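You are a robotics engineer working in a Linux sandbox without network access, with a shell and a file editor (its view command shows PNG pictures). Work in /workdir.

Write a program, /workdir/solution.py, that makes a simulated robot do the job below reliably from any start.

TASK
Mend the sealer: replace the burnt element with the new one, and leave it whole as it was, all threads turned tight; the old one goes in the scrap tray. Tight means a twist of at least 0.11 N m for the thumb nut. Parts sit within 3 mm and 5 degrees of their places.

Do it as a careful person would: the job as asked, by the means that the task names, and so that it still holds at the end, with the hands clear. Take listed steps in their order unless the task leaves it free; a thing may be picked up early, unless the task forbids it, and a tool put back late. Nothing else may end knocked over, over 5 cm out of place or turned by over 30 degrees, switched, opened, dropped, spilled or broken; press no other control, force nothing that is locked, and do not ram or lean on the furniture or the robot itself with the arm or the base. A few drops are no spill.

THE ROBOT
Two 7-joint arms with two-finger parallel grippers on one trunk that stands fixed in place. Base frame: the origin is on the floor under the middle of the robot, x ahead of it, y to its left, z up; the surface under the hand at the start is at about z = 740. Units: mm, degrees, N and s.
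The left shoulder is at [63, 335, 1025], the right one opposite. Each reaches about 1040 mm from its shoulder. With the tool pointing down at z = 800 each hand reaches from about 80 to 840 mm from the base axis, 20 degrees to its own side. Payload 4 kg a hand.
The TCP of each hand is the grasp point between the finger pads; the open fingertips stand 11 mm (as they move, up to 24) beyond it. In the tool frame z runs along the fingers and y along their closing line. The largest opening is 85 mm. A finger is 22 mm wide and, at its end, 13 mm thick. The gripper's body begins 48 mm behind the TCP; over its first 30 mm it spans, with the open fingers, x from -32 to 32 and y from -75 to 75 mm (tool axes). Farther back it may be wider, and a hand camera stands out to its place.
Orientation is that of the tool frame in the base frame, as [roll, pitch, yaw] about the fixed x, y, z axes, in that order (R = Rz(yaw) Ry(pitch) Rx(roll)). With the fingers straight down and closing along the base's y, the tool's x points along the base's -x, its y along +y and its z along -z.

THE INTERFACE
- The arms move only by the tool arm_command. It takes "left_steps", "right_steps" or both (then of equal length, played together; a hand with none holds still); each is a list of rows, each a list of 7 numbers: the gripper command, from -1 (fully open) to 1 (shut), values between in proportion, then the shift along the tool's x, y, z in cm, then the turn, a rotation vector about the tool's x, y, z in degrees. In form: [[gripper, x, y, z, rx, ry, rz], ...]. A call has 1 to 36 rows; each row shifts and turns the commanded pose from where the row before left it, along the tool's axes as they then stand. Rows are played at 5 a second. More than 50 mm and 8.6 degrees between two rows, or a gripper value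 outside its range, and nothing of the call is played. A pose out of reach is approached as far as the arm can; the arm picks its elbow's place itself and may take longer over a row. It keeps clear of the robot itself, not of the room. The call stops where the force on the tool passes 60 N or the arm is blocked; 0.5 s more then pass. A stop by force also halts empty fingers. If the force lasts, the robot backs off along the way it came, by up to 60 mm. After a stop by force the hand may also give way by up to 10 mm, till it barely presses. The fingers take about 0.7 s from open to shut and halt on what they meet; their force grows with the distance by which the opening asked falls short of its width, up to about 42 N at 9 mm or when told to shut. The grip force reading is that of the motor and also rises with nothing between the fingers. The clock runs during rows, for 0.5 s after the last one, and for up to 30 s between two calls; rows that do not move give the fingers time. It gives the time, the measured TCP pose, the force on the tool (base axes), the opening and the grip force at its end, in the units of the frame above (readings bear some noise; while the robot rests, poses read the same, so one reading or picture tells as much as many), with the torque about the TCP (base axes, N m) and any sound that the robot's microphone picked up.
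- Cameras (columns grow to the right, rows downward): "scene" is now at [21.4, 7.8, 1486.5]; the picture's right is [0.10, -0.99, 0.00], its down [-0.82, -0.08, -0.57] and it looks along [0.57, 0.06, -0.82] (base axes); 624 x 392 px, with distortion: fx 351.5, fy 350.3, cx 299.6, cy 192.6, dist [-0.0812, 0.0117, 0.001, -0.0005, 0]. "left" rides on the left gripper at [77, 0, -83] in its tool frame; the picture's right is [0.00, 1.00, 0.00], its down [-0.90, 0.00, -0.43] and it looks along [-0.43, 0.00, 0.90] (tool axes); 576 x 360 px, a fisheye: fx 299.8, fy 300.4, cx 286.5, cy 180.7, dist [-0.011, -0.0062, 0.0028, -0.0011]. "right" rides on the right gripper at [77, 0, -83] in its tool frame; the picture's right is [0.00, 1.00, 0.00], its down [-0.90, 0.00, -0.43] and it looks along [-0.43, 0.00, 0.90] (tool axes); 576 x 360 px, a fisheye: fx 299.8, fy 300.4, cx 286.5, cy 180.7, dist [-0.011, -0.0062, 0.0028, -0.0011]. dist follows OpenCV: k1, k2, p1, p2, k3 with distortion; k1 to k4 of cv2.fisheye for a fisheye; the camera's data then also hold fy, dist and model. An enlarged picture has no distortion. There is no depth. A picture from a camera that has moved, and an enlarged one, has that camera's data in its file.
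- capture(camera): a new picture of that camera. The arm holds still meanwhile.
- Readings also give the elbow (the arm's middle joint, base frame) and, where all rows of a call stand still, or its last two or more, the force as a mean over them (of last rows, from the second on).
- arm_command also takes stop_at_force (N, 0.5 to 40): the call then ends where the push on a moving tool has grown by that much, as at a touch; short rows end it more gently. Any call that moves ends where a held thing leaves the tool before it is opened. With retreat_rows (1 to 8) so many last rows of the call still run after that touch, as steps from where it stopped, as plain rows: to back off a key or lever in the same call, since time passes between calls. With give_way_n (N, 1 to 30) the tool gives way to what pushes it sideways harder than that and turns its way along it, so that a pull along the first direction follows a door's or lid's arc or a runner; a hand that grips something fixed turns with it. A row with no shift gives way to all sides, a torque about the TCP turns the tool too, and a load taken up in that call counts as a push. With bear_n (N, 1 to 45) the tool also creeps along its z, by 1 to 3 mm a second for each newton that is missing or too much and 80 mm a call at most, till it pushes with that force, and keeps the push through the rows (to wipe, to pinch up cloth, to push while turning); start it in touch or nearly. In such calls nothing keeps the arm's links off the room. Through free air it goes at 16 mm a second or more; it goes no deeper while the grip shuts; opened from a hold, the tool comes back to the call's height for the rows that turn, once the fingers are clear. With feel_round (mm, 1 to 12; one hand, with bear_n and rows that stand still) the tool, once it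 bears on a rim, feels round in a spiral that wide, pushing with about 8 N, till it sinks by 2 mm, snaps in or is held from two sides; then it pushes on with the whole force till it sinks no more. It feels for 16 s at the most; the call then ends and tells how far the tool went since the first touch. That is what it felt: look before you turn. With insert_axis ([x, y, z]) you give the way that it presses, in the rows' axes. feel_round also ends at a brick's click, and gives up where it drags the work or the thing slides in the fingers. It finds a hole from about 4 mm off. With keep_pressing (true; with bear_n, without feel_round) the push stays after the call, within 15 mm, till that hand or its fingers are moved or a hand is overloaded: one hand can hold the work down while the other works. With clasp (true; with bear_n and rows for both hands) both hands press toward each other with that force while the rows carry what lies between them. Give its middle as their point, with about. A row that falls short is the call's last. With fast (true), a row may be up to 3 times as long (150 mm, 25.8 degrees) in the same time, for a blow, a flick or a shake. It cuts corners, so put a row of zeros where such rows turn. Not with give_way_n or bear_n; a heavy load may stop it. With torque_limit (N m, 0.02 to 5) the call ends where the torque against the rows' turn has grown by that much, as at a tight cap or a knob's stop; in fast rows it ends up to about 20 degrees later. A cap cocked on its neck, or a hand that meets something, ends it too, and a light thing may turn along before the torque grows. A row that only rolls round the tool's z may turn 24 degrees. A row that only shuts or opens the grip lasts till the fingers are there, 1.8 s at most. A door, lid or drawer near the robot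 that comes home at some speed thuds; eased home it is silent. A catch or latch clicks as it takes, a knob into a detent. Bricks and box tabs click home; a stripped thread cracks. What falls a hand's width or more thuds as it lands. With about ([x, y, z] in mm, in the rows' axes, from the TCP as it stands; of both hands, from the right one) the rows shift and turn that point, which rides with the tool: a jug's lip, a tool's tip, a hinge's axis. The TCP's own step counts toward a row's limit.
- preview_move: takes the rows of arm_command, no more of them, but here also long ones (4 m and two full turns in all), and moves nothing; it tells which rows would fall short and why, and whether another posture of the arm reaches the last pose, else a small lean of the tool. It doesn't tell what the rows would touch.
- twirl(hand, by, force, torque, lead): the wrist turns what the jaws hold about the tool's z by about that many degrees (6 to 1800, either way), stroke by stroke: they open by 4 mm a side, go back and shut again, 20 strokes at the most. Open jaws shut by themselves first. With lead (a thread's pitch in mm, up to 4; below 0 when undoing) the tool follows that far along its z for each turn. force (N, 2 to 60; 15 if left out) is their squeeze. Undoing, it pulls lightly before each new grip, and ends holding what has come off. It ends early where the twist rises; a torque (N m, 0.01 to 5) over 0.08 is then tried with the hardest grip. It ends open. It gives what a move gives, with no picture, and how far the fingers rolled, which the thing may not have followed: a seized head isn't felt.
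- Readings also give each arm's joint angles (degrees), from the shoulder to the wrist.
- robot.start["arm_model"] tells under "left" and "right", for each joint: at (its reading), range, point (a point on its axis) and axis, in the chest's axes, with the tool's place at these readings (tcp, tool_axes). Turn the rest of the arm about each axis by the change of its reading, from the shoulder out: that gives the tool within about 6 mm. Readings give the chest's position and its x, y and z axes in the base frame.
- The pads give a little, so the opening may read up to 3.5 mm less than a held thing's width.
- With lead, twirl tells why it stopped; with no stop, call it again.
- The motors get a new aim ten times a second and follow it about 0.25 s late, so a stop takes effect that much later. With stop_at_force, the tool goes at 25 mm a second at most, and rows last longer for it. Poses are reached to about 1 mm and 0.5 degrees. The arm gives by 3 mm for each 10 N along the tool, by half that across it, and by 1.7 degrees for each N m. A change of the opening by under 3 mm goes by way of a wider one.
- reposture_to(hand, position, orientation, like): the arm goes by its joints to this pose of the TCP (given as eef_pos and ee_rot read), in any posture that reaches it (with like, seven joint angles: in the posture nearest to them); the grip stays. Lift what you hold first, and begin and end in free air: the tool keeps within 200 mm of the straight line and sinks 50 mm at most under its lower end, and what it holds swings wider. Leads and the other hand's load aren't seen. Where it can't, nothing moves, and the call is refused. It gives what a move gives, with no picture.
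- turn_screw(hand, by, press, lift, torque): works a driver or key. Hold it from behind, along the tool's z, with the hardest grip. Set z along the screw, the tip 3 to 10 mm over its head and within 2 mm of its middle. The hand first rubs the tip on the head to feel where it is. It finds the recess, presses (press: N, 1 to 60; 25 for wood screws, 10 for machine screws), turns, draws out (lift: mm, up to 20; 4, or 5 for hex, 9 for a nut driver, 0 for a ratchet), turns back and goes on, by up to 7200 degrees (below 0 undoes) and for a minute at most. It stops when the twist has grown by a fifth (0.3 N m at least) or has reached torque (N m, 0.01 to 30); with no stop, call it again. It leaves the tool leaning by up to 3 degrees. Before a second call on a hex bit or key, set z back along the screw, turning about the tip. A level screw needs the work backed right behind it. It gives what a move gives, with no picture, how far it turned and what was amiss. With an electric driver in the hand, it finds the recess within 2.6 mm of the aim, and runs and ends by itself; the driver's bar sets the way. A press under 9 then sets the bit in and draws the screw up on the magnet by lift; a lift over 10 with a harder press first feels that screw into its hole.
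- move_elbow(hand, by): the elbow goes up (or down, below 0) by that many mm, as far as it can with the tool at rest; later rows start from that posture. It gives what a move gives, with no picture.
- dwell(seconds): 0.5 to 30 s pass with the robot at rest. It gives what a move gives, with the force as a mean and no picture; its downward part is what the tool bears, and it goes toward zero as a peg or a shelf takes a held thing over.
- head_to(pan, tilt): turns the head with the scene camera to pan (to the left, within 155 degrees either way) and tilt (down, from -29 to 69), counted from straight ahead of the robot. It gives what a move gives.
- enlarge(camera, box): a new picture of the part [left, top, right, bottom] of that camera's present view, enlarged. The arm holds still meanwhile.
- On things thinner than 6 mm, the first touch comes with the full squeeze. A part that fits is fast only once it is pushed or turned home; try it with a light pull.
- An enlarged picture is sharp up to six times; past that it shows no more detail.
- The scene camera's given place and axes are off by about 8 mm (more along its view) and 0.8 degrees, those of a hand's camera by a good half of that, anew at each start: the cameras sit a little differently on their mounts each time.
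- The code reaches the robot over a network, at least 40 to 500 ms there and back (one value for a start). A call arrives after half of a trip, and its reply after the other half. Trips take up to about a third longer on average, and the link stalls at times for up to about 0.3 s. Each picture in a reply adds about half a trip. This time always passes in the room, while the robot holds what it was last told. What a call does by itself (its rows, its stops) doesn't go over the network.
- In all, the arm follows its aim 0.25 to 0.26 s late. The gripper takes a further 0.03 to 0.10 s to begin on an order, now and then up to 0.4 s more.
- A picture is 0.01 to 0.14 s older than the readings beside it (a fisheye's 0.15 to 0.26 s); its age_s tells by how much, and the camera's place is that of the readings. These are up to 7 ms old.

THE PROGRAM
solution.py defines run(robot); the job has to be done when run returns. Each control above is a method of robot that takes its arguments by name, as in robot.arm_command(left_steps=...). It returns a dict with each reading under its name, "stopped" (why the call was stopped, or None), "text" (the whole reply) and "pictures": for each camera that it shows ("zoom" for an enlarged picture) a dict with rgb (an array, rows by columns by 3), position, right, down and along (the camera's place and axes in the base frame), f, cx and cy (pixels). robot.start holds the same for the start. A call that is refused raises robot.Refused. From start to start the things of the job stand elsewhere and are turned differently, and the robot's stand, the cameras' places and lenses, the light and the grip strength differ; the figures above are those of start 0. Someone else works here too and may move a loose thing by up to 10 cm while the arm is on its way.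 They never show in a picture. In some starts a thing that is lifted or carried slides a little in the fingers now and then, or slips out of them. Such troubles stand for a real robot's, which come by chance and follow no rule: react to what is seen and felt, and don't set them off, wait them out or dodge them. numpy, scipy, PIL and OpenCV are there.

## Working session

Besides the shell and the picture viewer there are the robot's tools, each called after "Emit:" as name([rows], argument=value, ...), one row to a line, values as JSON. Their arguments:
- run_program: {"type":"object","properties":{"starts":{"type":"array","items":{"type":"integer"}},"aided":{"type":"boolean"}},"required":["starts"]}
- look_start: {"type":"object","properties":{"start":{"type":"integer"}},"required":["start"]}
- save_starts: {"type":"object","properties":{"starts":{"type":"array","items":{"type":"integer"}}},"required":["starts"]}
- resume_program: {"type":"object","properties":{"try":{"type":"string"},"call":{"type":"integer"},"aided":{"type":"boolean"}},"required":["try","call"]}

Start 0 reads:
t: 0.0
left_eef_pos: [354.4, 125.9, 1187.7]
left_ee_rot: [-180.0, 0.0, 180.0]
left_force: [0.9, -0.3, 0.8]
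left_wrist_torque: [0.01, 0.0, -0.02]
left_finger_gap: 85.3
left_grip_force: 0.1
left_joint angles: [32.1, 6.7, -2.8, 73.3, 0.3, 100.0, 145.1]
left_elbow: [105.3, 306.3, 1443.3]
right_eef_pos: [360.3, -108.4, 1147.8]
right_ee_rot: [180.0, 0.0, 180.0]
right_force: [0.4, -0.4, 0.1]
right_wrist_torque: [0.01, -0.01, 0.0]
right_finger_gap: 85.5
right_grip_force: 0.1
right_joint angles: [36.0, 8.1, -0.3, 79.0, 0.0, 92.9, 143.7]
right_elbow: [112.7, -302.5, 1441.1]
chest position: [0.0, -0.0, 1024.5]
chest axes: [[1.0, -0.0002, 0.0], [0.0002, 1.0, 0.0], [0.0, 0.0, 1.0]]
head pan, tilt: [5.8, 55.2]
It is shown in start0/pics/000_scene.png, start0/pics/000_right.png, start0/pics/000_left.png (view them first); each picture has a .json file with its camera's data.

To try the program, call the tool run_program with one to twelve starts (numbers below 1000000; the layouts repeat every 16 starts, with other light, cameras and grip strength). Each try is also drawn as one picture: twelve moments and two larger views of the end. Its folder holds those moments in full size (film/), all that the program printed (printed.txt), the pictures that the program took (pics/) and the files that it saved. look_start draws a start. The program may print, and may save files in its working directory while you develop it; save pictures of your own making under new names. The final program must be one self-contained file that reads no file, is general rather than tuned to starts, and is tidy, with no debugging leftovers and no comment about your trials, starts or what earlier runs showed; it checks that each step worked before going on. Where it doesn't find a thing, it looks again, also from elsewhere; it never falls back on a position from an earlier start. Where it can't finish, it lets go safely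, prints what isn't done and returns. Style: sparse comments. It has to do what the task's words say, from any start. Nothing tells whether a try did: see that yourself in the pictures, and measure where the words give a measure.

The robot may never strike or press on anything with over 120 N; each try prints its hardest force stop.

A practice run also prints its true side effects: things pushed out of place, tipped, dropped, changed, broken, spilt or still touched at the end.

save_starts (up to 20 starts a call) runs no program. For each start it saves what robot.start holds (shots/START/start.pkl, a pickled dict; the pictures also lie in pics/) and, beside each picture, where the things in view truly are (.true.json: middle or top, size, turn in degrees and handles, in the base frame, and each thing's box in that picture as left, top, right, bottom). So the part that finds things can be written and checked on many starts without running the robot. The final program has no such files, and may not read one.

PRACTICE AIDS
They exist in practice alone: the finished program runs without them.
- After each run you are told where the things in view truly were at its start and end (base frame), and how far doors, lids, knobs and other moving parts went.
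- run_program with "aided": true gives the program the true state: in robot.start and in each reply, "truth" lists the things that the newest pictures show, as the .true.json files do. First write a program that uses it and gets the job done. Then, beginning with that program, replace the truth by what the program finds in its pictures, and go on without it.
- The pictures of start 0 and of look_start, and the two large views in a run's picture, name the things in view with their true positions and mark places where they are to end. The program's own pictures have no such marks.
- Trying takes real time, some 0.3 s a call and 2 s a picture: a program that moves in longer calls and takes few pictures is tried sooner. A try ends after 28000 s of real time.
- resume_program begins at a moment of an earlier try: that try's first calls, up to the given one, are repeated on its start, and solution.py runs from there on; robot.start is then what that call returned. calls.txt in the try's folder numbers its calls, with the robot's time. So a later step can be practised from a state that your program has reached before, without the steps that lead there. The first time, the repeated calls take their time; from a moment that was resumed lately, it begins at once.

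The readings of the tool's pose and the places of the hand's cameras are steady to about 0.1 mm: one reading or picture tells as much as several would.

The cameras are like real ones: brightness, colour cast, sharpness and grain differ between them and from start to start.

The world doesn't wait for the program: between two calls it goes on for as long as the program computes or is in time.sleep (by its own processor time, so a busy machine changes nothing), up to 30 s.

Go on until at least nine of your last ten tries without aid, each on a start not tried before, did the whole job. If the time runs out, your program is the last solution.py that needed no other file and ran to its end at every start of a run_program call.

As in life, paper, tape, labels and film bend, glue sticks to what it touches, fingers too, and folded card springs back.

```bash
cd /workdir; ls -laR . | head -50; cat start0/pics/*.json; nproc; python3 -V
```

```text
.:
total 16
drwxr-xr-x  4 agent agent 4096 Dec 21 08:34 .
drwxr-xr-x 22 root  root  4096 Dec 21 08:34 ..
drwxr-xr-x  2 agent agent 4096 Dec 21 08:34 pics
drwxr-xr-x  3 agent agent 4096 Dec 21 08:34 start0

./pics:
total 8
drwxr-xr-x 2 agent agent 4096 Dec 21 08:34 .
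drwxr-xr-x 4 agent agent 4096 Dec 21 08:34 ..

./start0:
total 12
drwxr-xr-x 3 agent agent 4096 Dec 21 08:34 .
drwxr-xr-x 4 agent agent 4096 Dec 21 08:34 ..
drwxr-xr-x 2 agent agent 4096 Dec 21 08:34 pics

./start0/pics:
total 912
drwxr-xr-x 2 agent agent   4096 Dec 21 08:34 .
drwxr-xr-x 3 agent agent   4096 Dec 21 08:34 ..
-rw-r--r-- 1 agent agent    268 Jan  1  1970 000_left.json
-rw-r--r-- 1 agent agent 276482 Jan  1  1970 000_left.png
-rw-r--r-- 1 agent agent    271 Jan  1  1970 000_right.json
-rw-r--r-- 1 agent agent 281751 Jan  1  1970 000_right.png
-rw-r--r-- 1 agent agent    271 Jan  1  1970 000_scene.json
-rw-r--r-- 1 agent agent 349221 Jan  1  1970 000_scene.png
{"position": [278.2, 124.8, 1268.6], "right": [0.0003, 1.0, 0.0002], "down": [0.9022, -0.0003, 0.4314], "along": [0.4314, -0.0, -0.9022], "f": 299.8, "cx": 286.5, "cy": 180.7, "fy": 300.4, "dist": [-0.011, -0.0062, 0.0028, -0.0011], "model": "fisheye", "age_s": 0.171}{"position": [284.2, -108.5, 1232.1], "right": [0.0003, 1.0, 0.0004], "down": [0.9022, -0.0004, 0.4314], "along": [0.4314, 0.0002, -0.9022], "f": 299.8, "cx": 286.5, "cy": 180.7, "fy": 300.4, "dist": [-0.011, -0.0062, 0.0028, -0.0011], "model": "fisheye", "age_s": 0.205}{"position": [21.4, 7.8, 1486.5], "right": [0.1005, -0.9949, 0.0], "down": [-0.8174, -0.0826, -0.5702], "along": [0.5673, 0.0573, -0.8215], "f": 351.5, "cx": 299.6, "cy": 192.6, "fy": 350.3, "dist": [-0.0812, 0.0117, 0.001, -0.0005, 0], "model": "radial", "age_s": 0.034}2
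Python 3.13.15
```

View /workdir/start0/pics/000_scene.png

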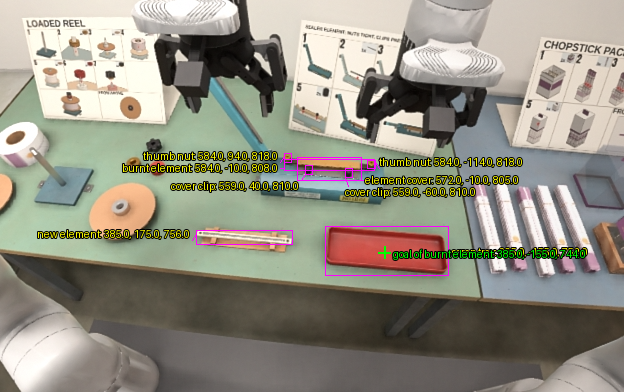

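View /workdir/start0/pics/000_right.png

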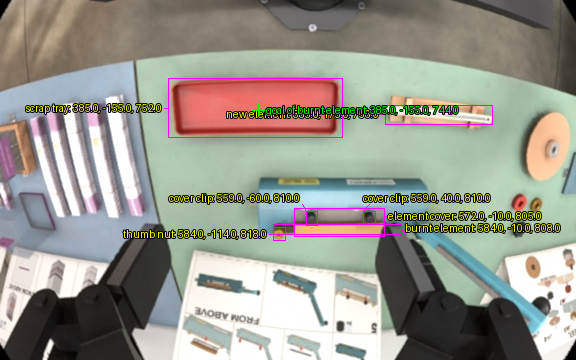

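View /workdir/start0/pics/000_left.png

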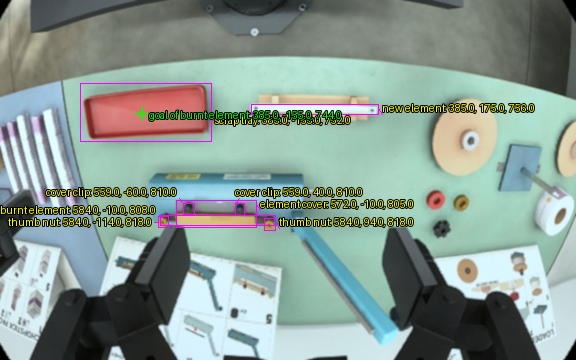

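Emit:
save_starts(starts=[0,1,2,3,4,5,6,7,8,9,10,11,12,13,14,15])

```text
shots/0: start.pkl, pics/000_scene.true.json, pics/000_right.true.json, pics/000_left.true.json
shots/1: start.pkl, pics/000_scene.true.json, pics/000_right.true.json, pics/000_left.true.json
shots/2: start.pkl, pics/000_scene.true.json, pics/000_right.true.json, pics/000_left.true.json
shots/3: start.pkl, pics/000_scene.true.json, pics/000_right.true.json, pics/000_left.true.json
shots/4: start.pkl, pics/000_scene.true.json, pics/000_right.true.json, pics/000_left.true.json
shots/5: start.pkl, pics/000_scene.true.json, pics/000_right.true.json, pics/000_left.true.json
shots/6: start.pkl, pics/000_scene.true.json, pics/000_right.true.json, pics/000_left.true.json
shots/7: start.pkl, pics/000_scene.true.json, pics/000_right.true.json, pics/000_left.true.json
shots/8: start.pkl, pics/000_scene.true.json, pics/000_right.true.json, pics/000_left.true.json
shots/9: start.pkl, pics/000_scene.true.json, pics/000_right.true.json, pics/000_left.true.json
shots/10: start.pkl, pics/000_scene.true.json, pics/000_right.true.json, pics/000_left.true.json
shots/11: start.pkl, pics/000_scene.true.json, pics/000_right.true.json, pics/000_left.true.json
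shots/12: start.pkl, pics/000_scene.true.json, pics/000_right.true.json, pics/000_left.true.json
shots/13: start.pkl, pics/000_scene.true.json, pics/000_right.true.json, pics/000_left.true.json
shots/14: start.pkl, pics/000_scene.true.json, pics/000_right.true.json, pics/000_left.true.json
shots/15: start.pkl, pics/000_scene.true.json, pics/000_right.true.json, pics/000_left.true.json
```

```bash
cd /workdir; ls -R shots | head -30; ls pics | head -30; cat shots/0/*/000_scene.true.json 2>/dev/null || find . -name "*.true.json" | head
```

```text
shots:
0
1
10
11
12
13
14
15
2
3
4
5
6
7
8
9

shots/0:
pics
start.pkl

shots/0/pics:
000_left.json
000_left.png
000_left.true.json
000_right.json
000_right.png
000_right.true.json
000_scene.json
{"time_s": 0.0, "things": [{"name": "new element", "centre": [385.0, 175.0, 756.0], "size": [226.0, 14.0, 4.0], "yaw": -90.0, "tilt": 0, "foot_top_z": [754.0, 758.0], "box": [196, 230, 292, 244]}, {"name": "element cover", "centre": [572.0, -10.0, 805.0], "size": [156.0, 46.0, 15.0], "yaw": -90.0, "tilt": 0, "foot_top_z": [798.0, 813.0], "box": [297, 157, 361, 180]}, {"name": "thumb nut", "centre": [584.0, 94.0, 818.0], "size": [19.0, 19.0, 15.0], "yaw": -90.0, "tilt": 0, "foot_top_z": [810.0, 825.0], "box": [284, 153, 291, 162]}, {"name": "cover clip", "centre": [559.0, 40.0, 810.0], "size": [16.0, 16.0, 18.0], "yaw": -90.0, "tilt": 0, "foot_top_z": [801.0, 819.0], "box": [305, 165, 312, 174]}, {"name": "thumb nut", "centre": [584.0, -114.0, 818.0], "size": [19.0, 19.0, 15.0], "yaw": -90.0, "tilt": 0, "foot_top_z": [810.0, 825.0], "box": [367, 160, 375, 168]}, {"name": "cover clip", "centre": [559.0, -60.0, 810.0], "size": [16.0, 16.0, 18.0], "yaw": -90.0, "tilt": 0, "foot_top_z": [801.0, 819.0], "box": [345, 168, 352, 177]}, {"name":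 "burnt element", "centre": [584.0, -10.0, 808.0], "size": [226.0, 14.0, 4.0], "yaw": -90.0, "tilt": 0, "foot_top_z": [806.0, 810.0], "box": [284, 159, 374, 170]}, {"name": "scrap tray", "top": [385.0, -155.0, 744.0], "size": [264.0, 84.0], "yaw": -90.0}, {"name": "scrap tray", "centre": [385.0, -155.0, 752.0], "size": [270.0, 90.0, 25.0], "yaw": -90.0, "tilt": 0, "foot_top_z": [740.0, 765.0], "box": [325, 226, 448, 275]}]}
```

```bash
cd /workdir; python3 -c "
import json,pickle
for s in range(16):
    seen={}
    for c in ['scene','left','right']:
        for t in json.load(open(f'shots/{s}/pics/000_{c}.true.json'))['things']:
            seen[(t['name'],tuple(t.get('centre',t.get('top'))))]=t
    print('---',s)
    for k,t in sorted(seen.items()):
        print('  ',t['name'],t.get('centre',t.get('top')),t['size'],t['yaw'],t.get('foot_top_z'))
d=pickle.load(open('shots/0/start.pkl','rb'))
for k,v in d.items():
    if k!='pictures': print(k,v)
print({k:{a:(b if a!='rgb' else b.shape) for a,b in v.items()} for k,v in d['pictures'].items()})
"
python3 -c "
from PIL import Image
W=Image.new('RGB',(624*3,392*6))
for s in range(16):
    W.paste(Image.open(f'/workdir/shots/{s}/pics/000_scene.png'),(624*(s%3),392*(s//3)))
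W.crop((0,0,1872,1176)).save('/tmp/a.png');W.crop((0,1176,1872,2352)).save('/tmp/b.png')
"
```

```text
--- 0
   burnt element [584.0, -10.0, 808.0] [226.0, 14.0, 4.0] -90.0 [806.0, 810.0]
   cover clip [559.0, -60.0, 810.0] [16.0, 16.0, 18.0] -90.0 [801.0, 819.0]
   cover clip [559.0, 40.0, 810.0] [16.0, 16.0, 18.0] -90.0 [801.0, 819.0]
   element cover [572.0, -10.0, 805.0] [156.0, 46.0, 15.0] -90.0 [798.0, 813.0]
   new element [385.0, 175.0, 756.0] [226.0, 14.0, 4.0] -90.0 [754.0, 758.0]
   scrap tray [385.0, -155.0, 744.0] [264.0, 84.0] -90.0 None
   scrap tray [385.0, -155.0, 752.0] [270.0, 90.0, 25.0] -90.0 [740.0, 765.0]
   thumb nut [584.0, -114.0, 818.0] [19.0, 19.0, 15.0] -90.0 [810.0, 825.0]
   thumb nut [584.0, 94.0, 818.0] [19.0, 19.0, 15.0] -90.0 [810.0, 825.0]
--- 1
   burnt element [484.0, -60.0, 808.0] [226.0, 14.0, 4.0] -90.0 [806.0, 810.0]
   cover clip [459.0, -110.0, 810.0] [16.0, 16.0, 18.0] -90.0 [801.0, 819.0]
   cover clip [459.0, -10.0, 810.0] [16.0, 16.0, 18.0] -90.0 [801.0, 819.0]
   element cover [472.0, -60.0, 805.0] [156.0, 46.0, 15.0] -90.0 [798.0, 813.0]
   leaflet [674.0, -72.0, 873.0] [420.0, 193.0, 265.0] -99.0 [740.0, 1005.0]
   new element [285.0, 125.0, 756.0] [226.0, 14.0, 4.0] -90.0 [754.0, 758.0]
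   scrap tray [285.0, -205.0, 744.0] [264.0, 84.0] -90.0 None
   scrap tray [285.0, -205.0, 752.0] [270.0, 90.0, 25.0] -90.0 [740.0, 765.0]
   thumb nut [484.0, -164.0, 818.0] [19.0, 19.0, 15.0] -90.0 [810.0, 825.0]
   thumb nut [484.0, 44.0, 818.0] [19.0, 19.0, 15.0] -90.0 [810.0, 825.0]
--- 2
   burnt element [484.0, -60.0, 808.0] [226.0, 14.0, 4.0] -90.0 [806.0, 810.0]
   cover clip [459.0, -110.0, 810.0] [16.0, 16.0, 18.0] -90.0 [801.0, 819.0]
   cover clip [459.0, -10.0, 810.0] [16.0, 16.0, 18.0] -90.0 [801.0, 819.0]
   element cover [472.0, -60.0, 805.0] [156.0, 46.0, 15.0] -90.0 [798.0, 813.0]
   new element [285.0, 125.0, 756.0] [226.0, 14.0, 4.0] -90.0 [754.0, 758.0]
   scrap tray [285.0, -205.0, 744.0] [264.0, 84.0] -90.0 None
   scrap tray [285.0, -205.0, 752.0] [270.0, 90.0, 25.0] -90.0 [740.0, 765.0]
   thumb nut [484.0, -164.0, 818.0] [19.0, 19.0, 15.0] -90.0 [810.0, 825.0]
   thumb nut [484.0, 44.0, 818.0] [19.0, 19.0, 15.0] -90.0 [810.0, 825.0]
--- 3
   burnt element [634.0, 40.0, 808.0] [226.0, 14.0, 4.0] -90.0 [806.0, 810.0]
   cover clip [609.0, -10.0, 810.0] [16.0, 16.0, 18.0] -90.0 [801.0, 819.0]
   cover clip [609.0, 90.0, 810.0] [16.0, 16.0, 18.0] -90.0 [801.0, 819.0]
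   element cover [622.0, 40.0, 805.0] [156.0, 46.0, 15.0] -90.0 [798.0, 813.0]
   new element [435.0, 225.0, 756.0] [226.0, 14.0, 4.0] -90.0 [754.0, 758.0]
   scrap tray [435.0, -105.0, 744.0] [264.0, 84.0] -90.0 None
   scrap tray [435.0, -105.0, 752.0] [270.0, 90.0, 25.0] -90.0 [740.0, 765.0]
   thumb nut [634.0, -64.0, 818.0] [19.0, 19.0, 15.0] -90.0 [810.0, 825.0]
   thumb nut [634.0, 144.0, 818.0] [19.0, 19.0, 15.0] -90.0 [810.0, 825.0]
--- 4
   burnt element [634.0, -110.0, 808.0] [226.0, 14.0, 4.0] -90.0 [806.0, 810.0]
   cover clip [609.0, -160.0, 810.0] [16.0, 16.0, 18.0] -90.0 [801.0, 819.0]
   cover clip [609.0, -60.0, 810.0] [16.0, 16.0, 18.0] -90.0 [801.0, 819.0]
   element cover [622.0, -110.0, 805.0] [156.0, 46.0, 15.0] -90.0 [798.0, 813.0]
   new element [435.0, 75.0, 756.0] [226.0, 14.0, 4.0] -90.0 [754.0, 758.0]
   scrap tray [435.0, -255.0, 744.0] [264.0, 84.0] -90.0 None
   thumb nut [634.0, -214.0, 818.0] [19.0, 19.0, 15.0] -90.0 [810.0, 825.0]
   thumb nut [634.0, -6.0, 818.0] [19.0, 19.0, 15.0] -90.0 [810.0, 825.0]
--- 5
   burnt element [634.0, 40.0, 808.0] [226.0, 14.0, 4.0] -90.0 [806.0, 810.0]
   chopstick bundle [524.0, -358.0, 752.0] [26.0, 25.0, 240.0] -89.0 [740.0, 765.0]
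   cover clip [609.0, -10.0, 810.0] [16.0, 16.0, 18.0] -90.0 [801.0, 819.0]
   cover clip [609.0, 90.0, 810.0] [16.0, 16.0, 18.0] -90.0 [801.0, 819.0]
   element cover [622.0, 40.0, 805.0] [156.0, 46.0, 15.0] -90.0 [798.0, 813.0]
   new element [435.0, 225.0, 756.0] [226.0, 14.0, 4.0] -90.0 [754.0, 758.0]
   scrap tray [435.0, -105.0, 744.0] [264.0, 84.0] -90.0 None
   scrap tray [435.0, -105.0, 752.0] [270.0, 90.0, 25.0] -90.0 [740.0, 765.0]
   thumb nut [634.0, -64.0, 818.0] [19.0, 19.0, 15.0] -90.0 [810.0, 825.0]
   thumb nut [634.0, 144.0, 818.0] [19.0, 19.0, 15.0] -90.0 [810.0, 825.0]
--- 6
   burnt element [534.0, 40.0, 808.0] [226.0, 14.0, 4.0] -90.0 [806.0, 810.0]
   chopstick bundle [424.0, -358.0, 752.0] [26.0, 25.0, 240.0] -89.0 [740.0, 765.0]
   cover clip [509.0, -10.0, 810.0] [16.0, 16.0, 18.0] -90.0 [801.0, 819.0]
   cover clip [509.0, 90.0, 810.0] [16.0, 16.0, 18.0] -90.0 [801.0, 819.0]
   element cover [522.0, 40.0, 805.0] [156.0, 46.0, 15.0] -90.0 [798.0, 813.0]
   leaflet [776.0, -7.0, 873.0] [420.0, 193.0, 265.0] -102.0 [740.0, 1005.0]
   new element [335.0, 225.0, 756.0] [226.0, 14.0, 4.0] -90.0 [754.0, 758.0]
   scrap tray [335.0, -105.0, 744.0] [264.0, 84.0] -90.0 None
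   scrap tray [335.0, -105.0, 752.0] [270.0, 90.0, 25.0] -90.0 [740.0, 765.0]
   thumb nut [534.0, -64.0, 818.0] [19.0, 19.0, 15.0] -90.0 [810.0, 825.0]
   thumb nut [534.0, 144.0, 818.0] [19.0, 19.0, 15.0] -90.0 [810.0, 825.0]
--- 7
   burnt element [634.0, -60.0, 808.0] [226.0, 14.0, 4.0] -90.0 [806.0, 810.0]
   cover clip [609.0, -110.0, 810.0] [16.0, 16.0, 18.0] -90.0 [801.0, 819.0]
   cover clip [609.0, -10.0, 810.0] [16.0, 16.0, 18.0] -90.0 [801.0, 819.0]
   element cover [622.0, -60.0, 805.0] [156.0, 46.0, 15.0] -90.0 [798.0, 813.0]
   new element [435.0, 125.0, 756.0] [226.0, 14.0, 4.0] -90.0 [754.0, 758.0]
   scrap tray [435.0, -205.0, 744.0] [264.0, 84.0] -90.0 None
   thumb nut [634.0, -164.0, 818.0] [19.0, 19.0, 15.0] -90.0 [810.0, 825.0]
   thumb nut [634.0, 44.0, 818.0] [19.0, 19.0, 15.0] -90.0 [810.0, 825.0]
--- 8
   burnt element [534.0, -60.0, 808.0] [226.0, 14.0, 4.0] -90.0 [806.0, 810.0]
   cover clip [509.0, -110.0, 810.0] [16.0, 16.0, 18.0] -90.0 [801.0, 819.0]
   cover clip [509.0, -10.0, 810.0] [16.0, 16.0, 18.0] -90.0 [801.0, 819.0]
   element cover [522.0, -60.0, 805.0] [156.0, 46.0, 15.0] -90.0 [798.0, 813.0]
   new element [335.0, 125.0, 756.0] [226.0, 14.0, 4.0] -90.0 [754.0, 758.0]
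   scrap tray [335.0, -205.0, 744.0] [264.0, 84.0] -90.0 None
   scrap tray [335.0, -205.0, 752.0] [270.0, 90.0, 25.0] -90.0 [740.0, 765.0]
   thumb nut [534.0, -164.0, 818.0] [19.0, 19.0, 15.0] -90.0 [810.0, 825.0]
   thumb nut [534.0, 44.0, 818.0] [19.0, 19.0, 15.0] -90.0 [810.0, 825.0]
--- 9
   burnt element [484.0, -60.0, 808.0] [226.0, 14.0, 4.0] -90.0 [806.0, 810.0]
   cover clip [459.0, -110.0, 810.0] [16.0, 16.0, 18.0] -90.0 [801.0, 819.0]
   cover clip [459.0, -10.0, 810.0] [16.0, 16.0, 18.0] -90.0 [801.0, 819.0]
   element cover [472.0, -60.0, 805.0] [156.0, 46.0, 15.0] -90.0 [798.0, 813.0]
   new element [285.0, 125.0, 756.0] [226.0, 14.0, 4.0] -90.0 [754.0, 758.0]
   scrap tray [285.0, -205.0, 744.0] [264.0, 84.0] -90.0 None
   scrap tray [285.0, -205.0, 752.0] [270.0, 90.0, 25.0] -90.0 [740.0, 765.0]
   thumb nut [484.0, -164.0, 818.0] [19.0, 19.0, 15.0] -90.0 [810.0, 825.0]
   thumb nut [484.0, 44.0, 818.0] [19.0, 19.0, 15.0] -90.0 [810.0, 825.0]
--- 10
   burnt element [534.0, -10.0, 808.0] [226.0, 14.0, 4.0] -90.0 [806.0, 810.0]
   cover clip [509.0, -60.0, 810.0] [16.0, 16.0, 18.0] -90.0 [801.0, 819.0]
   cover clip [509.0, 40.0, 810.0] [16.0, 16.0, 18.0] -90.0 [801.0, 819.0]
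   element cover [522.0, -10.0, 805.0] [156.0, 46.0, 15.0] -90.0 [798.0, 813.0]
   new element [335.0, 175.0, 756.0] [226.0, 14.0, 4.0] -90.0 [754.0, 758.0]
   scrap tray [335.0, -155.0, 744.0] [264.0, 84.0] -90.0 None
   scrap tray [335.0, -155.0, 752.0] [270.0, 90.0, 25.0] -90.0 [740.0, 765.0]
   thumb nut [534.0, -114.0, 818.0] [19.0, 19.0, 15.0] -90.0 [810.0, 825.0]
   thumb nut [534.0, 94.0, 818.0] [19.0, 19.0, 15.0] -90.0 [810.0, 825.0]
--- 11
   burnt element [584.0, -60.0, 808.0] [226.0, 14.0, 4.0] -90.0 [806.0, 810.0]
   cover clip [559.0, -110.0, 810.0] [16.0, 16.0, 18.0] -90.0 [801.0, 819.0]
   cover clip [559.0, -10.0, 810.0] [16.0, 16.0, 18.0] -90.0 [801.0, 819.0]
   element cover [572.0, -60.0, 805.0] [156.0, 46.0, 15.0] -90.0 [798.0, 813.0]
   new element [385.0, 125.0, 756.0] [226.0, 14.0, 4.0] -90.0 [754.0, 758.0]
   scrap tray [385.0, -205.0, 744.0] [264.0, 84.0] -90.0 None
   scrap tray [385.0, -205.0, 752.0] [270.0, 90.0, 25.0] -90.0 [740.0, 765.0]
   thumb nut [584.0, -164.0, 818.0] [19.0, 19.0, 15.0] -90.0 [810.0, 825.0]
   thumb nut [584.0, 44.0, 818.0] [19.0, 19.0, 15.0] -90.0 [810.0, 825.0]
--- 12
   burnt element [634.0, -10.0, 808.0] [226.0, 14.0, 4.0] -90.0 [806.0, 810.0]
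   cover clip [609.0, -60.0, 810.0] [16.0, 16.0, 18.0] -90.0 [801.0, 819.0]
   cover clip [609.0, 40.0, 810.0] [16.0, 16.0, 18.0] -90.0 [801.0, 819.0]
   element cover [622.0, -10.0, 805.0] [156.0, 46.0, 15.0] -90.0 [798.0, 813.0]
   new element [435.0, 175.0, 756.0] [226.0, 14.0, 4.0] -90.0 [754.0, 758.0]
   scrap tray [435.0, -155.0, 744.0] [264.0, 84.0] -90.0 None
   scrap tray [435.0, -155.0, 752.0] [270.0, 90.0, 25.0] -90.0 [740.0, 765.0]
   thumb nut [634.0, -114.0, 818.0] [19.0, 19.0, 15.0] -90.0 [810.0, 825.0]
   thumb nut [634.0, 94.0, 818.0] [19.0, 19.0, 15.0] -90.0 [810.0, 825.0]
--- 13
   burnt element [634.0, -60.0, 808.0] [226.0, 14.0, 4.0] -90.0 [806.0, 810.0]
   cover clip [609.0, -110.0, 810.0] [16.0, 16.0, 18.0] -90.0 [801.0, 819.0]
   cover clip [609.0, -10.0, 810.0] [16.0, 16.0, 18.0] -90.0 [801.0, 819.0]
   element cover [622.0, -60.0, 805.0] [156.0, 46.0, 15.0] -90.0 [798.0, 813.0]
   new element [435.0, 125.0, 756.0] [226.0, 14.0, 4.0] -90.0 [754.0, 758.0]
   scrap tray [435.0, -205.0, 744.0] [264.0, 84.0] -90.0 None
   thumb nut [634.0, -164.0, 818.0] [19.0, 19.0, 15.0] -90.0 [810.0, 825.0]
   thumb nut [634.0, 44.0, 818.0] [19.0, 19.0, 15.0] -90.0 [810.0, 825.0]
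--- 14
   burnt element [584.0, 90.0, 808.0] [226.0, 14.0, 4.0] -90.0 [806.0, 810.0]
   chopstick bundle [474.0, -308.0, 752.0] [26.0, 25.0, 240.0] -89.0 [740.0, 765.0]
   cover clip [559.0, 40.0, 810.0] [16.0, 16.0, 18.0] -90.0 [801.0, 819.0]
   cover clip [559.0, 140.0, 810.0] [16.0, 16.0, 18.0] -90.0 [801.0, 819.0]
   element cover [572.0, 90.0, 805.0] [156.0, 46.0, 15.0] -90.0 [798.0, 813.0]
   new element [385.0, 275.0, 756.0] [226.0, 14.0, 4.0] -90.0 [754.0, 758.0]
   scrap tray [385.0, -55.0, 744.0] [264.0, 84.0] -90.0 None
   scrap tray [385.0, -55.0, 752.0] [270.0, 90.0, 25.0] -90.0 [740.0, 765.0]
   thumb nut [584.0, -14.0, 818.0] [19.0, 19.0, 15.0] -90.0 [810.0, 825.0]
   thumb nut [584.0, 194.0, 818.0] [19.0, 19.0, 15.0] -90.0 [810.0, 825.0]
--- 15
   burnt element [634.0, 40.0, 808.0] [226.0, 14.0, 4.0] -90.0 [806.0, 810.0]
   cover clip [609.0, -10.0, 810.0] [16.0, 16.0, 18.0] -90.0 [801.0, 819.0]
   cover clip [609.0, 90.0, 810.0] [16.0, 16.0, 18.0] -90.0 [801.0, 819.0]
   element cover [622.0, 40.0, 805.0] [156.0, 46.0, 15.0] -90.0 [798.0, 813.0]
   new element [435.0, 225.0, 756.0] [226.0, 14.0, 4.0] -90.0 [754.0, 758.0]
   scrap tray [435.0, -105.0, 744.0] [264.0, 84.0] -90.0 None
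   scrap tray [435.0, -105.0, 752.0] [270.0, 90.0, 25.0] -90.0 [740.0, 765.0]
   thumb nut [634.0, -64.0, 818.0] [19.0, 19.0, 15.0] -90.0 [810.0, 825.0]
   thumb nut [634.0, 144.0, 818.0] [19.0, 19.0, 15.0] -90.0 [810.0, 825.0]
stopped None
text t: 0.0
left_eef_pos: [354.4, 125.9, 1187.7]
left_ee_rot: [-180.0, 0.0, 180.0]
left_force: [0.9, -0.3, 0.8]
left_wrist_torque: [0.01, 0.0, -0.02]
left_finger_gap: 85.3
left_grip_force: 0.1
left_joint angles: [32.1, 6.7, -2.8, 73.3, 0.3, 100.0, 145.1]
left_elbow: [105.3, 306.3, 1443.3]
right_eef_pos: [360.3, -108.4, 1147.8]
right_ee_rot: [180.0, 0.0, 180.0]
right_force: [0.4, -0.4, 0.1]
right_wrist_torque: [0.01, -0.01, 0.0]
right_finger_gap: 85.5
right_grip_force: 0.1
right_joint angles: [36.0, 8.1, -0.3, 79.0, 0.0, 92.9, 143.7]
right_elbow: [112.7, -302.5, 1441.1]
chest position: [0.0, -0.0, 1024.5]
chest axes: [[1.0, -0.0002, 0.0], [0.0002, 1.0, 0.0], [0.0, 0.0, 1.0]]
head pan, tilt: [5.8, 55.2]
t 0.0
left_eef_pos [354.4, 125.9, 1187.7]
left_ee_rot [-180.0, 0.0, 180.0]
left_force [0.9, -0.3, 0.8]
left_wrist_torque [0.01, 0.0, -0.02]
left_finger_gap 85.3
left_grip_force 0.1
left_joint angles [32.1, 6.7, -2.8, 73.3, 0.3, 100.0, 145.1]
left_elbow [105.3, 306.3, 1443.3]
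right_eef_pos [360.3, -108.4, 1147.8]
right_ee_rot [180.0, 0.0, 180.0]
right_force [0.4, -0.4, 0.1]
right_wrist_torque [0.01, -0.01, 0.0]
right_finger_gap 85.5
right_grip_force 0.1
right_joint angles [36.0, 8.1, -0.3, 79.0, 0.0, 92.9, 143.7]
right_elbow [112.7, -302.5, 1441.1]
chest position [0.0, -0.0, 1024.5]
chest axes [[1.0, -0.0002, 0.0], [0.0002, 1.0, 0.0], [0.0, 0.0, 1.0]]
head pan, tilt [5.8, 55.2]
arm_model {'left': {'at': [32.13, 6.72, -2.82, 73.34, 0.33, 99.96, 145.14], 'range': [[-175.0, 175.0], [-126.0, 126.0], [-175.0, 175.0], [2.0, 145.0], [-175.0, 175.0], [-117.0, 117.0], [-175.0, 175.0]], 'point': [[60.0, 330.0, -128.4], [62.9, 334.6, 0.0], [87.1, 326.9, 208.9], [104.3, 308.5, 417.9], [269.1, 185.9, 454.0], [354.6, 126.1, 472.3], [354.5, 126.0, 304.8]], 'axis': [[0.0, 0.0, -1.0], [0.5318, 0.8469, 0.0], [0.0991, -0.0622, 0.9931], [0.5726, 0.8198, -0.0058], [0.8081, -0.5631, 0.1729], [0.5718, 0.8204, 0.0], [0.0, 0.0, -1.0]], 'slides': [False, False, False, False, False, False, False], 'tcp': [354.4, 126.0, 162.8], 'tool_axes': [[-1.0, 0.0001, 0.0], [0.0001, 1.0, 0.0], [0.0, 0.0, -1.0]]}, 'right': {'at': [35.98, 8.1, -0.29, 78.95, 0.04, 92.94, 143.71], 'range': [[-175.0, 175.0], [-126.0, 126.0], [-175.0, 175.0], [2.0, 145.0], [-175.0, 175.0], [-117.0, 117.0], [-175.0, 175.0]], 'point': [[60.0, -330.0, -128.4], [63.2, -334.4, 0.0], [90.9, -322.1, 208.3], [111.1, -299.5, 416.6], [275.2, -171.3, 427.3], [360.3, -108.5, 432.7], [360.2, -108.4, 265.3]], 'axis': [[0.0, 0.0, 1.0], [-0.5876, 0.8092, 0.0], [-0.114, -0.0828, -0.99], [-0.5916, 0.8062, 0.0007], [-0.8052, -0.5908, -0.0514], [-0.5916, 0.8062, 0.0], [-0.0001, -0.0001, 1.0]], 'slides': [False, False, False, False, False, False, False], 'tcp': [360.3, -108.4, 123.2], 'tool_axes': [[-1.0, 0.0003, -0.0001], [0.0003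, 1.0, 0.0001], [0.0001, 0.0001, -1.0]]}}
{'scene': {'position': array([  21.4,    7.8, 1486.5]), 'right': array([ 0.1005, -0.9949,  0.    ]), 'down': array([-0.8174, -0.0826, -0.5702]), 'along': array([ 0.5673,  0.0573, -0.8215]), 'f': 351.5, 'cx': 299.6, 'cy': 192.6, 'fy': 350.3, 'dist': array([-0.0812,  0.0117,  0.001 , -0.0005,  0.    ]), 'model': 'radial', 'age_s': 0.034, 'rgb': (392, 624, 3)}, 'right': {'position': array([ 284.2, -108.5, 1232.1]), 'right': array([3.e-04, 1.e+00, 4.e-04]), 'down': array([ 9.022e-01, -4.000e-04,  4.314e-01]), 'along': array([ 4.314e-01,  2.000e-04, -9.022e-01]), 'f': 299.8, 'cx': 286.5, 'cy': 180.7, 'fy': 300.4, 'dist': array([-0.011 , -0.0062,  0.0028, -0.0011]), 'model': 'fisheye', 'age_s': 0.205, 'rgb': (360, 576, 3)}, 'left': {'position': array([ 278.2,  124.8, 1268.6]), 'right': array([3.e-04, 1.e+00, 2.e-04]), 'down': array([ 9.022e-01, -3.000e-04,  4.314e-01]), 'along': array([ 0.4314, -0.    , -0.9022]), 'f': 299.8, 'cx': 286.5, 'cy': 180.7, 'fy': 300.4, 'dist': array([-0.011 , -0.0062,  0.0028, -0.0011]), 'model': 'fisheye', 'age_s': 0.171, 'rgb': (360, 576, 3)}}
```

View /tmp/a.png

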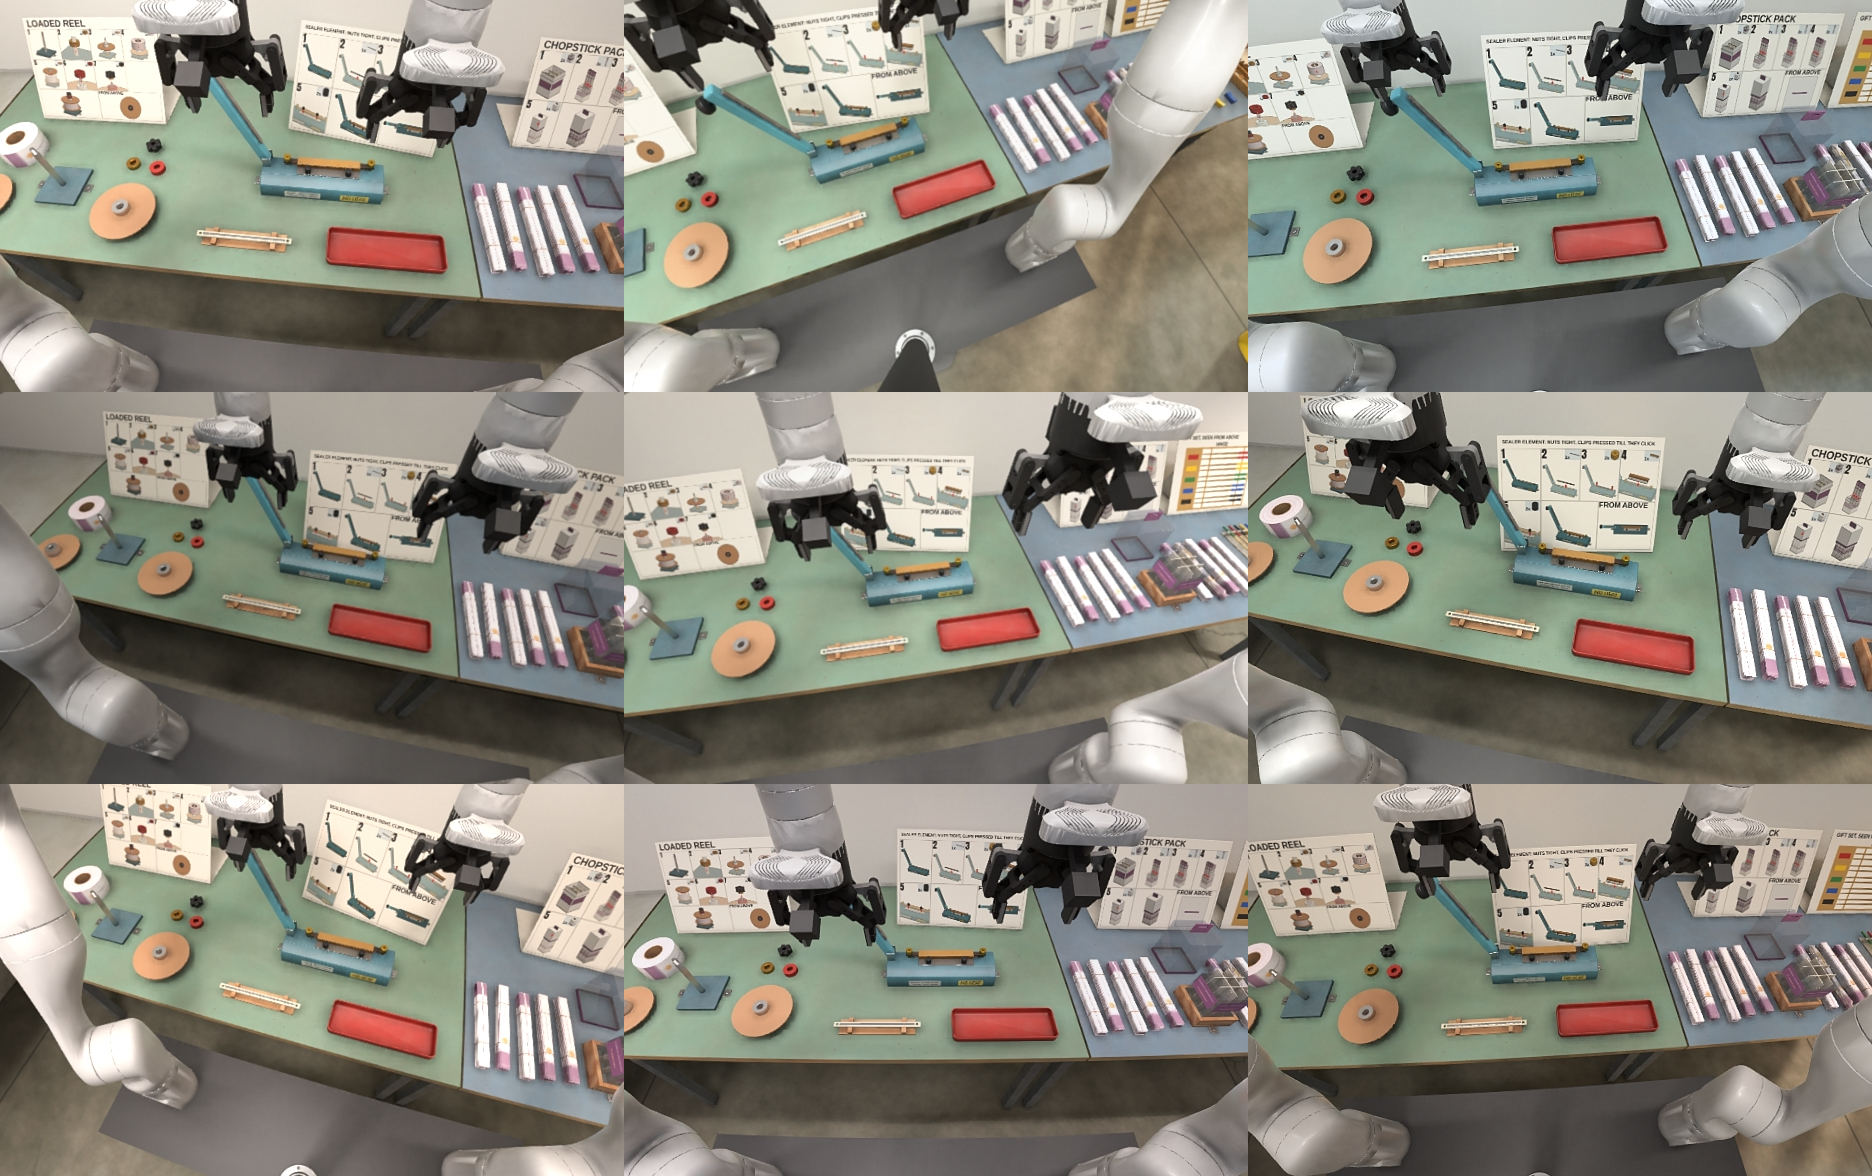

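View /tmp/b.png

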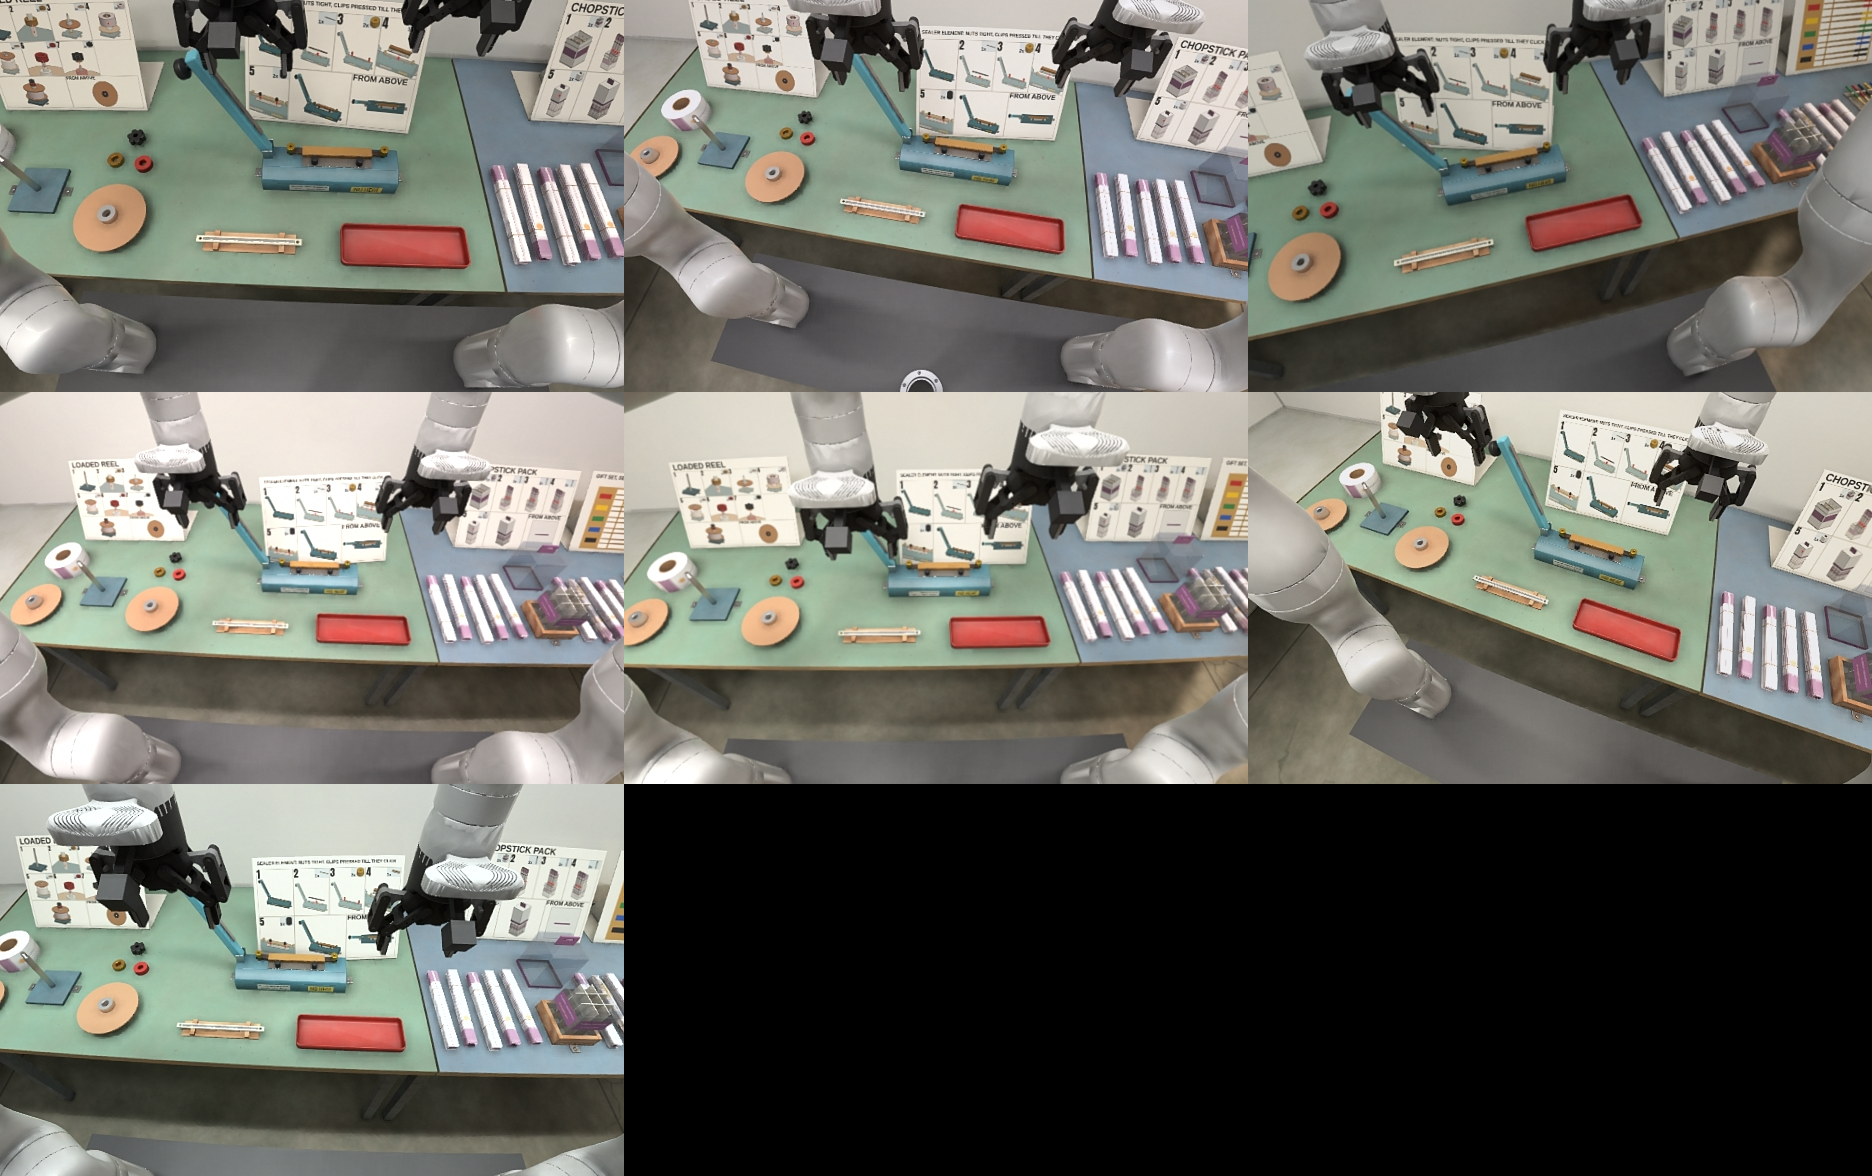

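```bash
mkdir -p /workdir/dev; cd /workdir; cat > dev/base.py <<'EOF'
import numpy as np, cv2
from scipy.spatial.transform import Rotation as Rot

def down(yaw=0.0, lean=0.0):
    R = Rot.from_euler('z', yaw, degrees=True).as_matrix() @ np.diag([-1.0, 1.0, -1.0])
    return R @ Rot.from_euler('y', lean, degrees=True).as_matrix()

def project(pic, P):
    P = np.atleast_2d(np.asarray(P, float)) - pic['position']
    x, y, z = P @ pic['right'], P @ pic['down'], P @ pic['along']
    model = pic.get('model'); fy = pic.get('fy', pic['f'])
    if model == 'fisheye':
        r = np.hypot(x, y) + 1e-9; th = np.arctan2(r, z); k = pic['dist']
        d = th * (1 + k[0]*th**2 + k[1]*th**4 + k[2]*th**6 + k[3]*th**8)
        a, b = x*d/r, y*d/r
    else:
        a, b = x/z, y/z
        if model == 'radial':
            k1,k2,p1,p2,k3 = pic['dist']; r2 = a*a+b*b; s = 1+k1*r2+k2*r2**2+k3*r2**3
            a, b = a*s+2*p1*a*b+p2*(r2+2*a*a), b*s+p1*(r2+2*b*b)+2*p2*a*b
    return np.stack([pic['cx']+pic['f']*a, pic['cy']+fy*b], -1)

class Arm:
    def __init__(s, robot, side):
        s.robot, s.side = robot, side; s.g = -1.0; s.take(robot.start)
    def take(s, r):
        s.r = r
        s.p = np.array(r[s.side+'_eef_pos'], float)
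        s.R = Rot.from_euler('xyz', r[s.side+'_ee_rot'], degrees=True).as_matrix()
        s.f = np.array(r[s.side+'_force']); s.gap = r[s.side+'_finger_gap']
        return r
    def rows(s, way, g, step=40, turn=8):
        p, R = s.p, s.R; out = []
        for q, Q in way:
            q = np.asarray(q, float); Q = R if Q is None else Q
            w = Rot.from_matrix(R.T @ Q).as_rotvec(degrees=True)
            n = max(1, int(np.ceil(max(np.linalg.norm(q-p)/step, np.linalg.norm(w)/turn))))
            dR = Rot.from_rotvec(w/n, degrees=True).as_matrix(); d = (q-p)/n
            for i in range(n):
                out.append([g, *(R.T @ d/10), *(w/n)]); R = R @ dR
            p = q
        return [[float(v) for v in r] for r in out]
    def play(s, rows, **kw):
        for i in range(0, len(rows), 36):
            r = s.take(s.robot.arm_command(**{s.side+'_steps': rows[i:i+36]}, **kw))
            if r['stopped']: break
        return r
    def go(s, p, R=None, g=None, step=40, **kw):
        if g is not None: s.g = g
        return s.play(s.rows([(p, R)], s.g, step), **kw)
    def grip(s, gap, n=1):
        s.g = float(np.clip(1-2*gap/85., -1, 1))
        return s.play([[s.g,0,0,0,0,0,0]]*n)
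    def show(s, tag=''):
        print(tag, s.side, 't', s.r['t'], s.p, s.r[s.side+'_ee_rot'], 'F', s.f, 'T', s.r[s.side+'_wrist_torque'], 'gap', s.gap, 'gf', s.r[s.side+'_grip_force'], s.r['stopped'], s.r[s.side+'_joint angles'])

def zoom(robot, cam, P, half):
    pic = robot.capture(camera=cam)['pictures'][cam]
    u, v = project(pic, P)[0]; h, w = pic['rgb'].shape[:2]
    hv = half*h/w
    u = np.clip(u, half, w-half); v = np.clip(v, hv, h-hv)
    return robot.enlarge(camera=cam, box=[int(u-half), int(v-hv), int(u+half), int(v+hv)])['pictures']['zoom']
EOF
cat dev/base.py > solution.py; cat >> solution.py <<'EOF'

def run(robot):
    L, R = Arm(robot,'left'), Arm(robot,'right')
    r = L.go([300,330,1150], down()); print(r['text']); print(r.keys(), r['pictures'].keys())
    R.go([300,-330,1150], down())
    robot.capture(camera='scene')
    r=robot.enlarge(camera='scene', box=[280,15,460,165]); print(r['text']); print({k:(v if k!='rgb' else v.shape) for k,v in r['pictures']['zoom'].items()})
    robot.enlarge(camera='scene', box=[295,15,385,90])
    robot.enlarge(camera='scene', box=[365,20,455,100])
    robot.enlarge(camera='scene', box=[285,75,375,150])
    robot.enlarge(camera='scene', box=[355,80,445,160])
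    robot.enlarge(camera='scene', box=[255,135,395,210])
    robot.enlarge(camera='scene', box=[190,210,300,270])
    R.go([560,-30,900], down()); R.show()
    robot.capture(camera='right')
    r=zoom(robot,'right',[570,-60,810],60); print({k:(v if k!='rgb' else v.shape) for k,v in r.items()})
    zoom(robot,'right',[584,-114,810],60)
    zoom(robot,'right',[584,94,810],60)
    R.go([480,-90,860], down(0,-40)); R.show()
    robot.capture(camera='right')
    zoom(robot,'right',[570,-60,810],60)
    zoom(robot,'right',[584,-114,810],60)
    R.go([480,-150,1000], down()); R.show()
    L.go([385,175,850], down()); L.show()
    robot.capture(camera='left')
    zoom(robot,'left',[385,175,758],60)
    zoom(robot,'left',[385,265,758],60)
EOF
```

```text
(no output)
```

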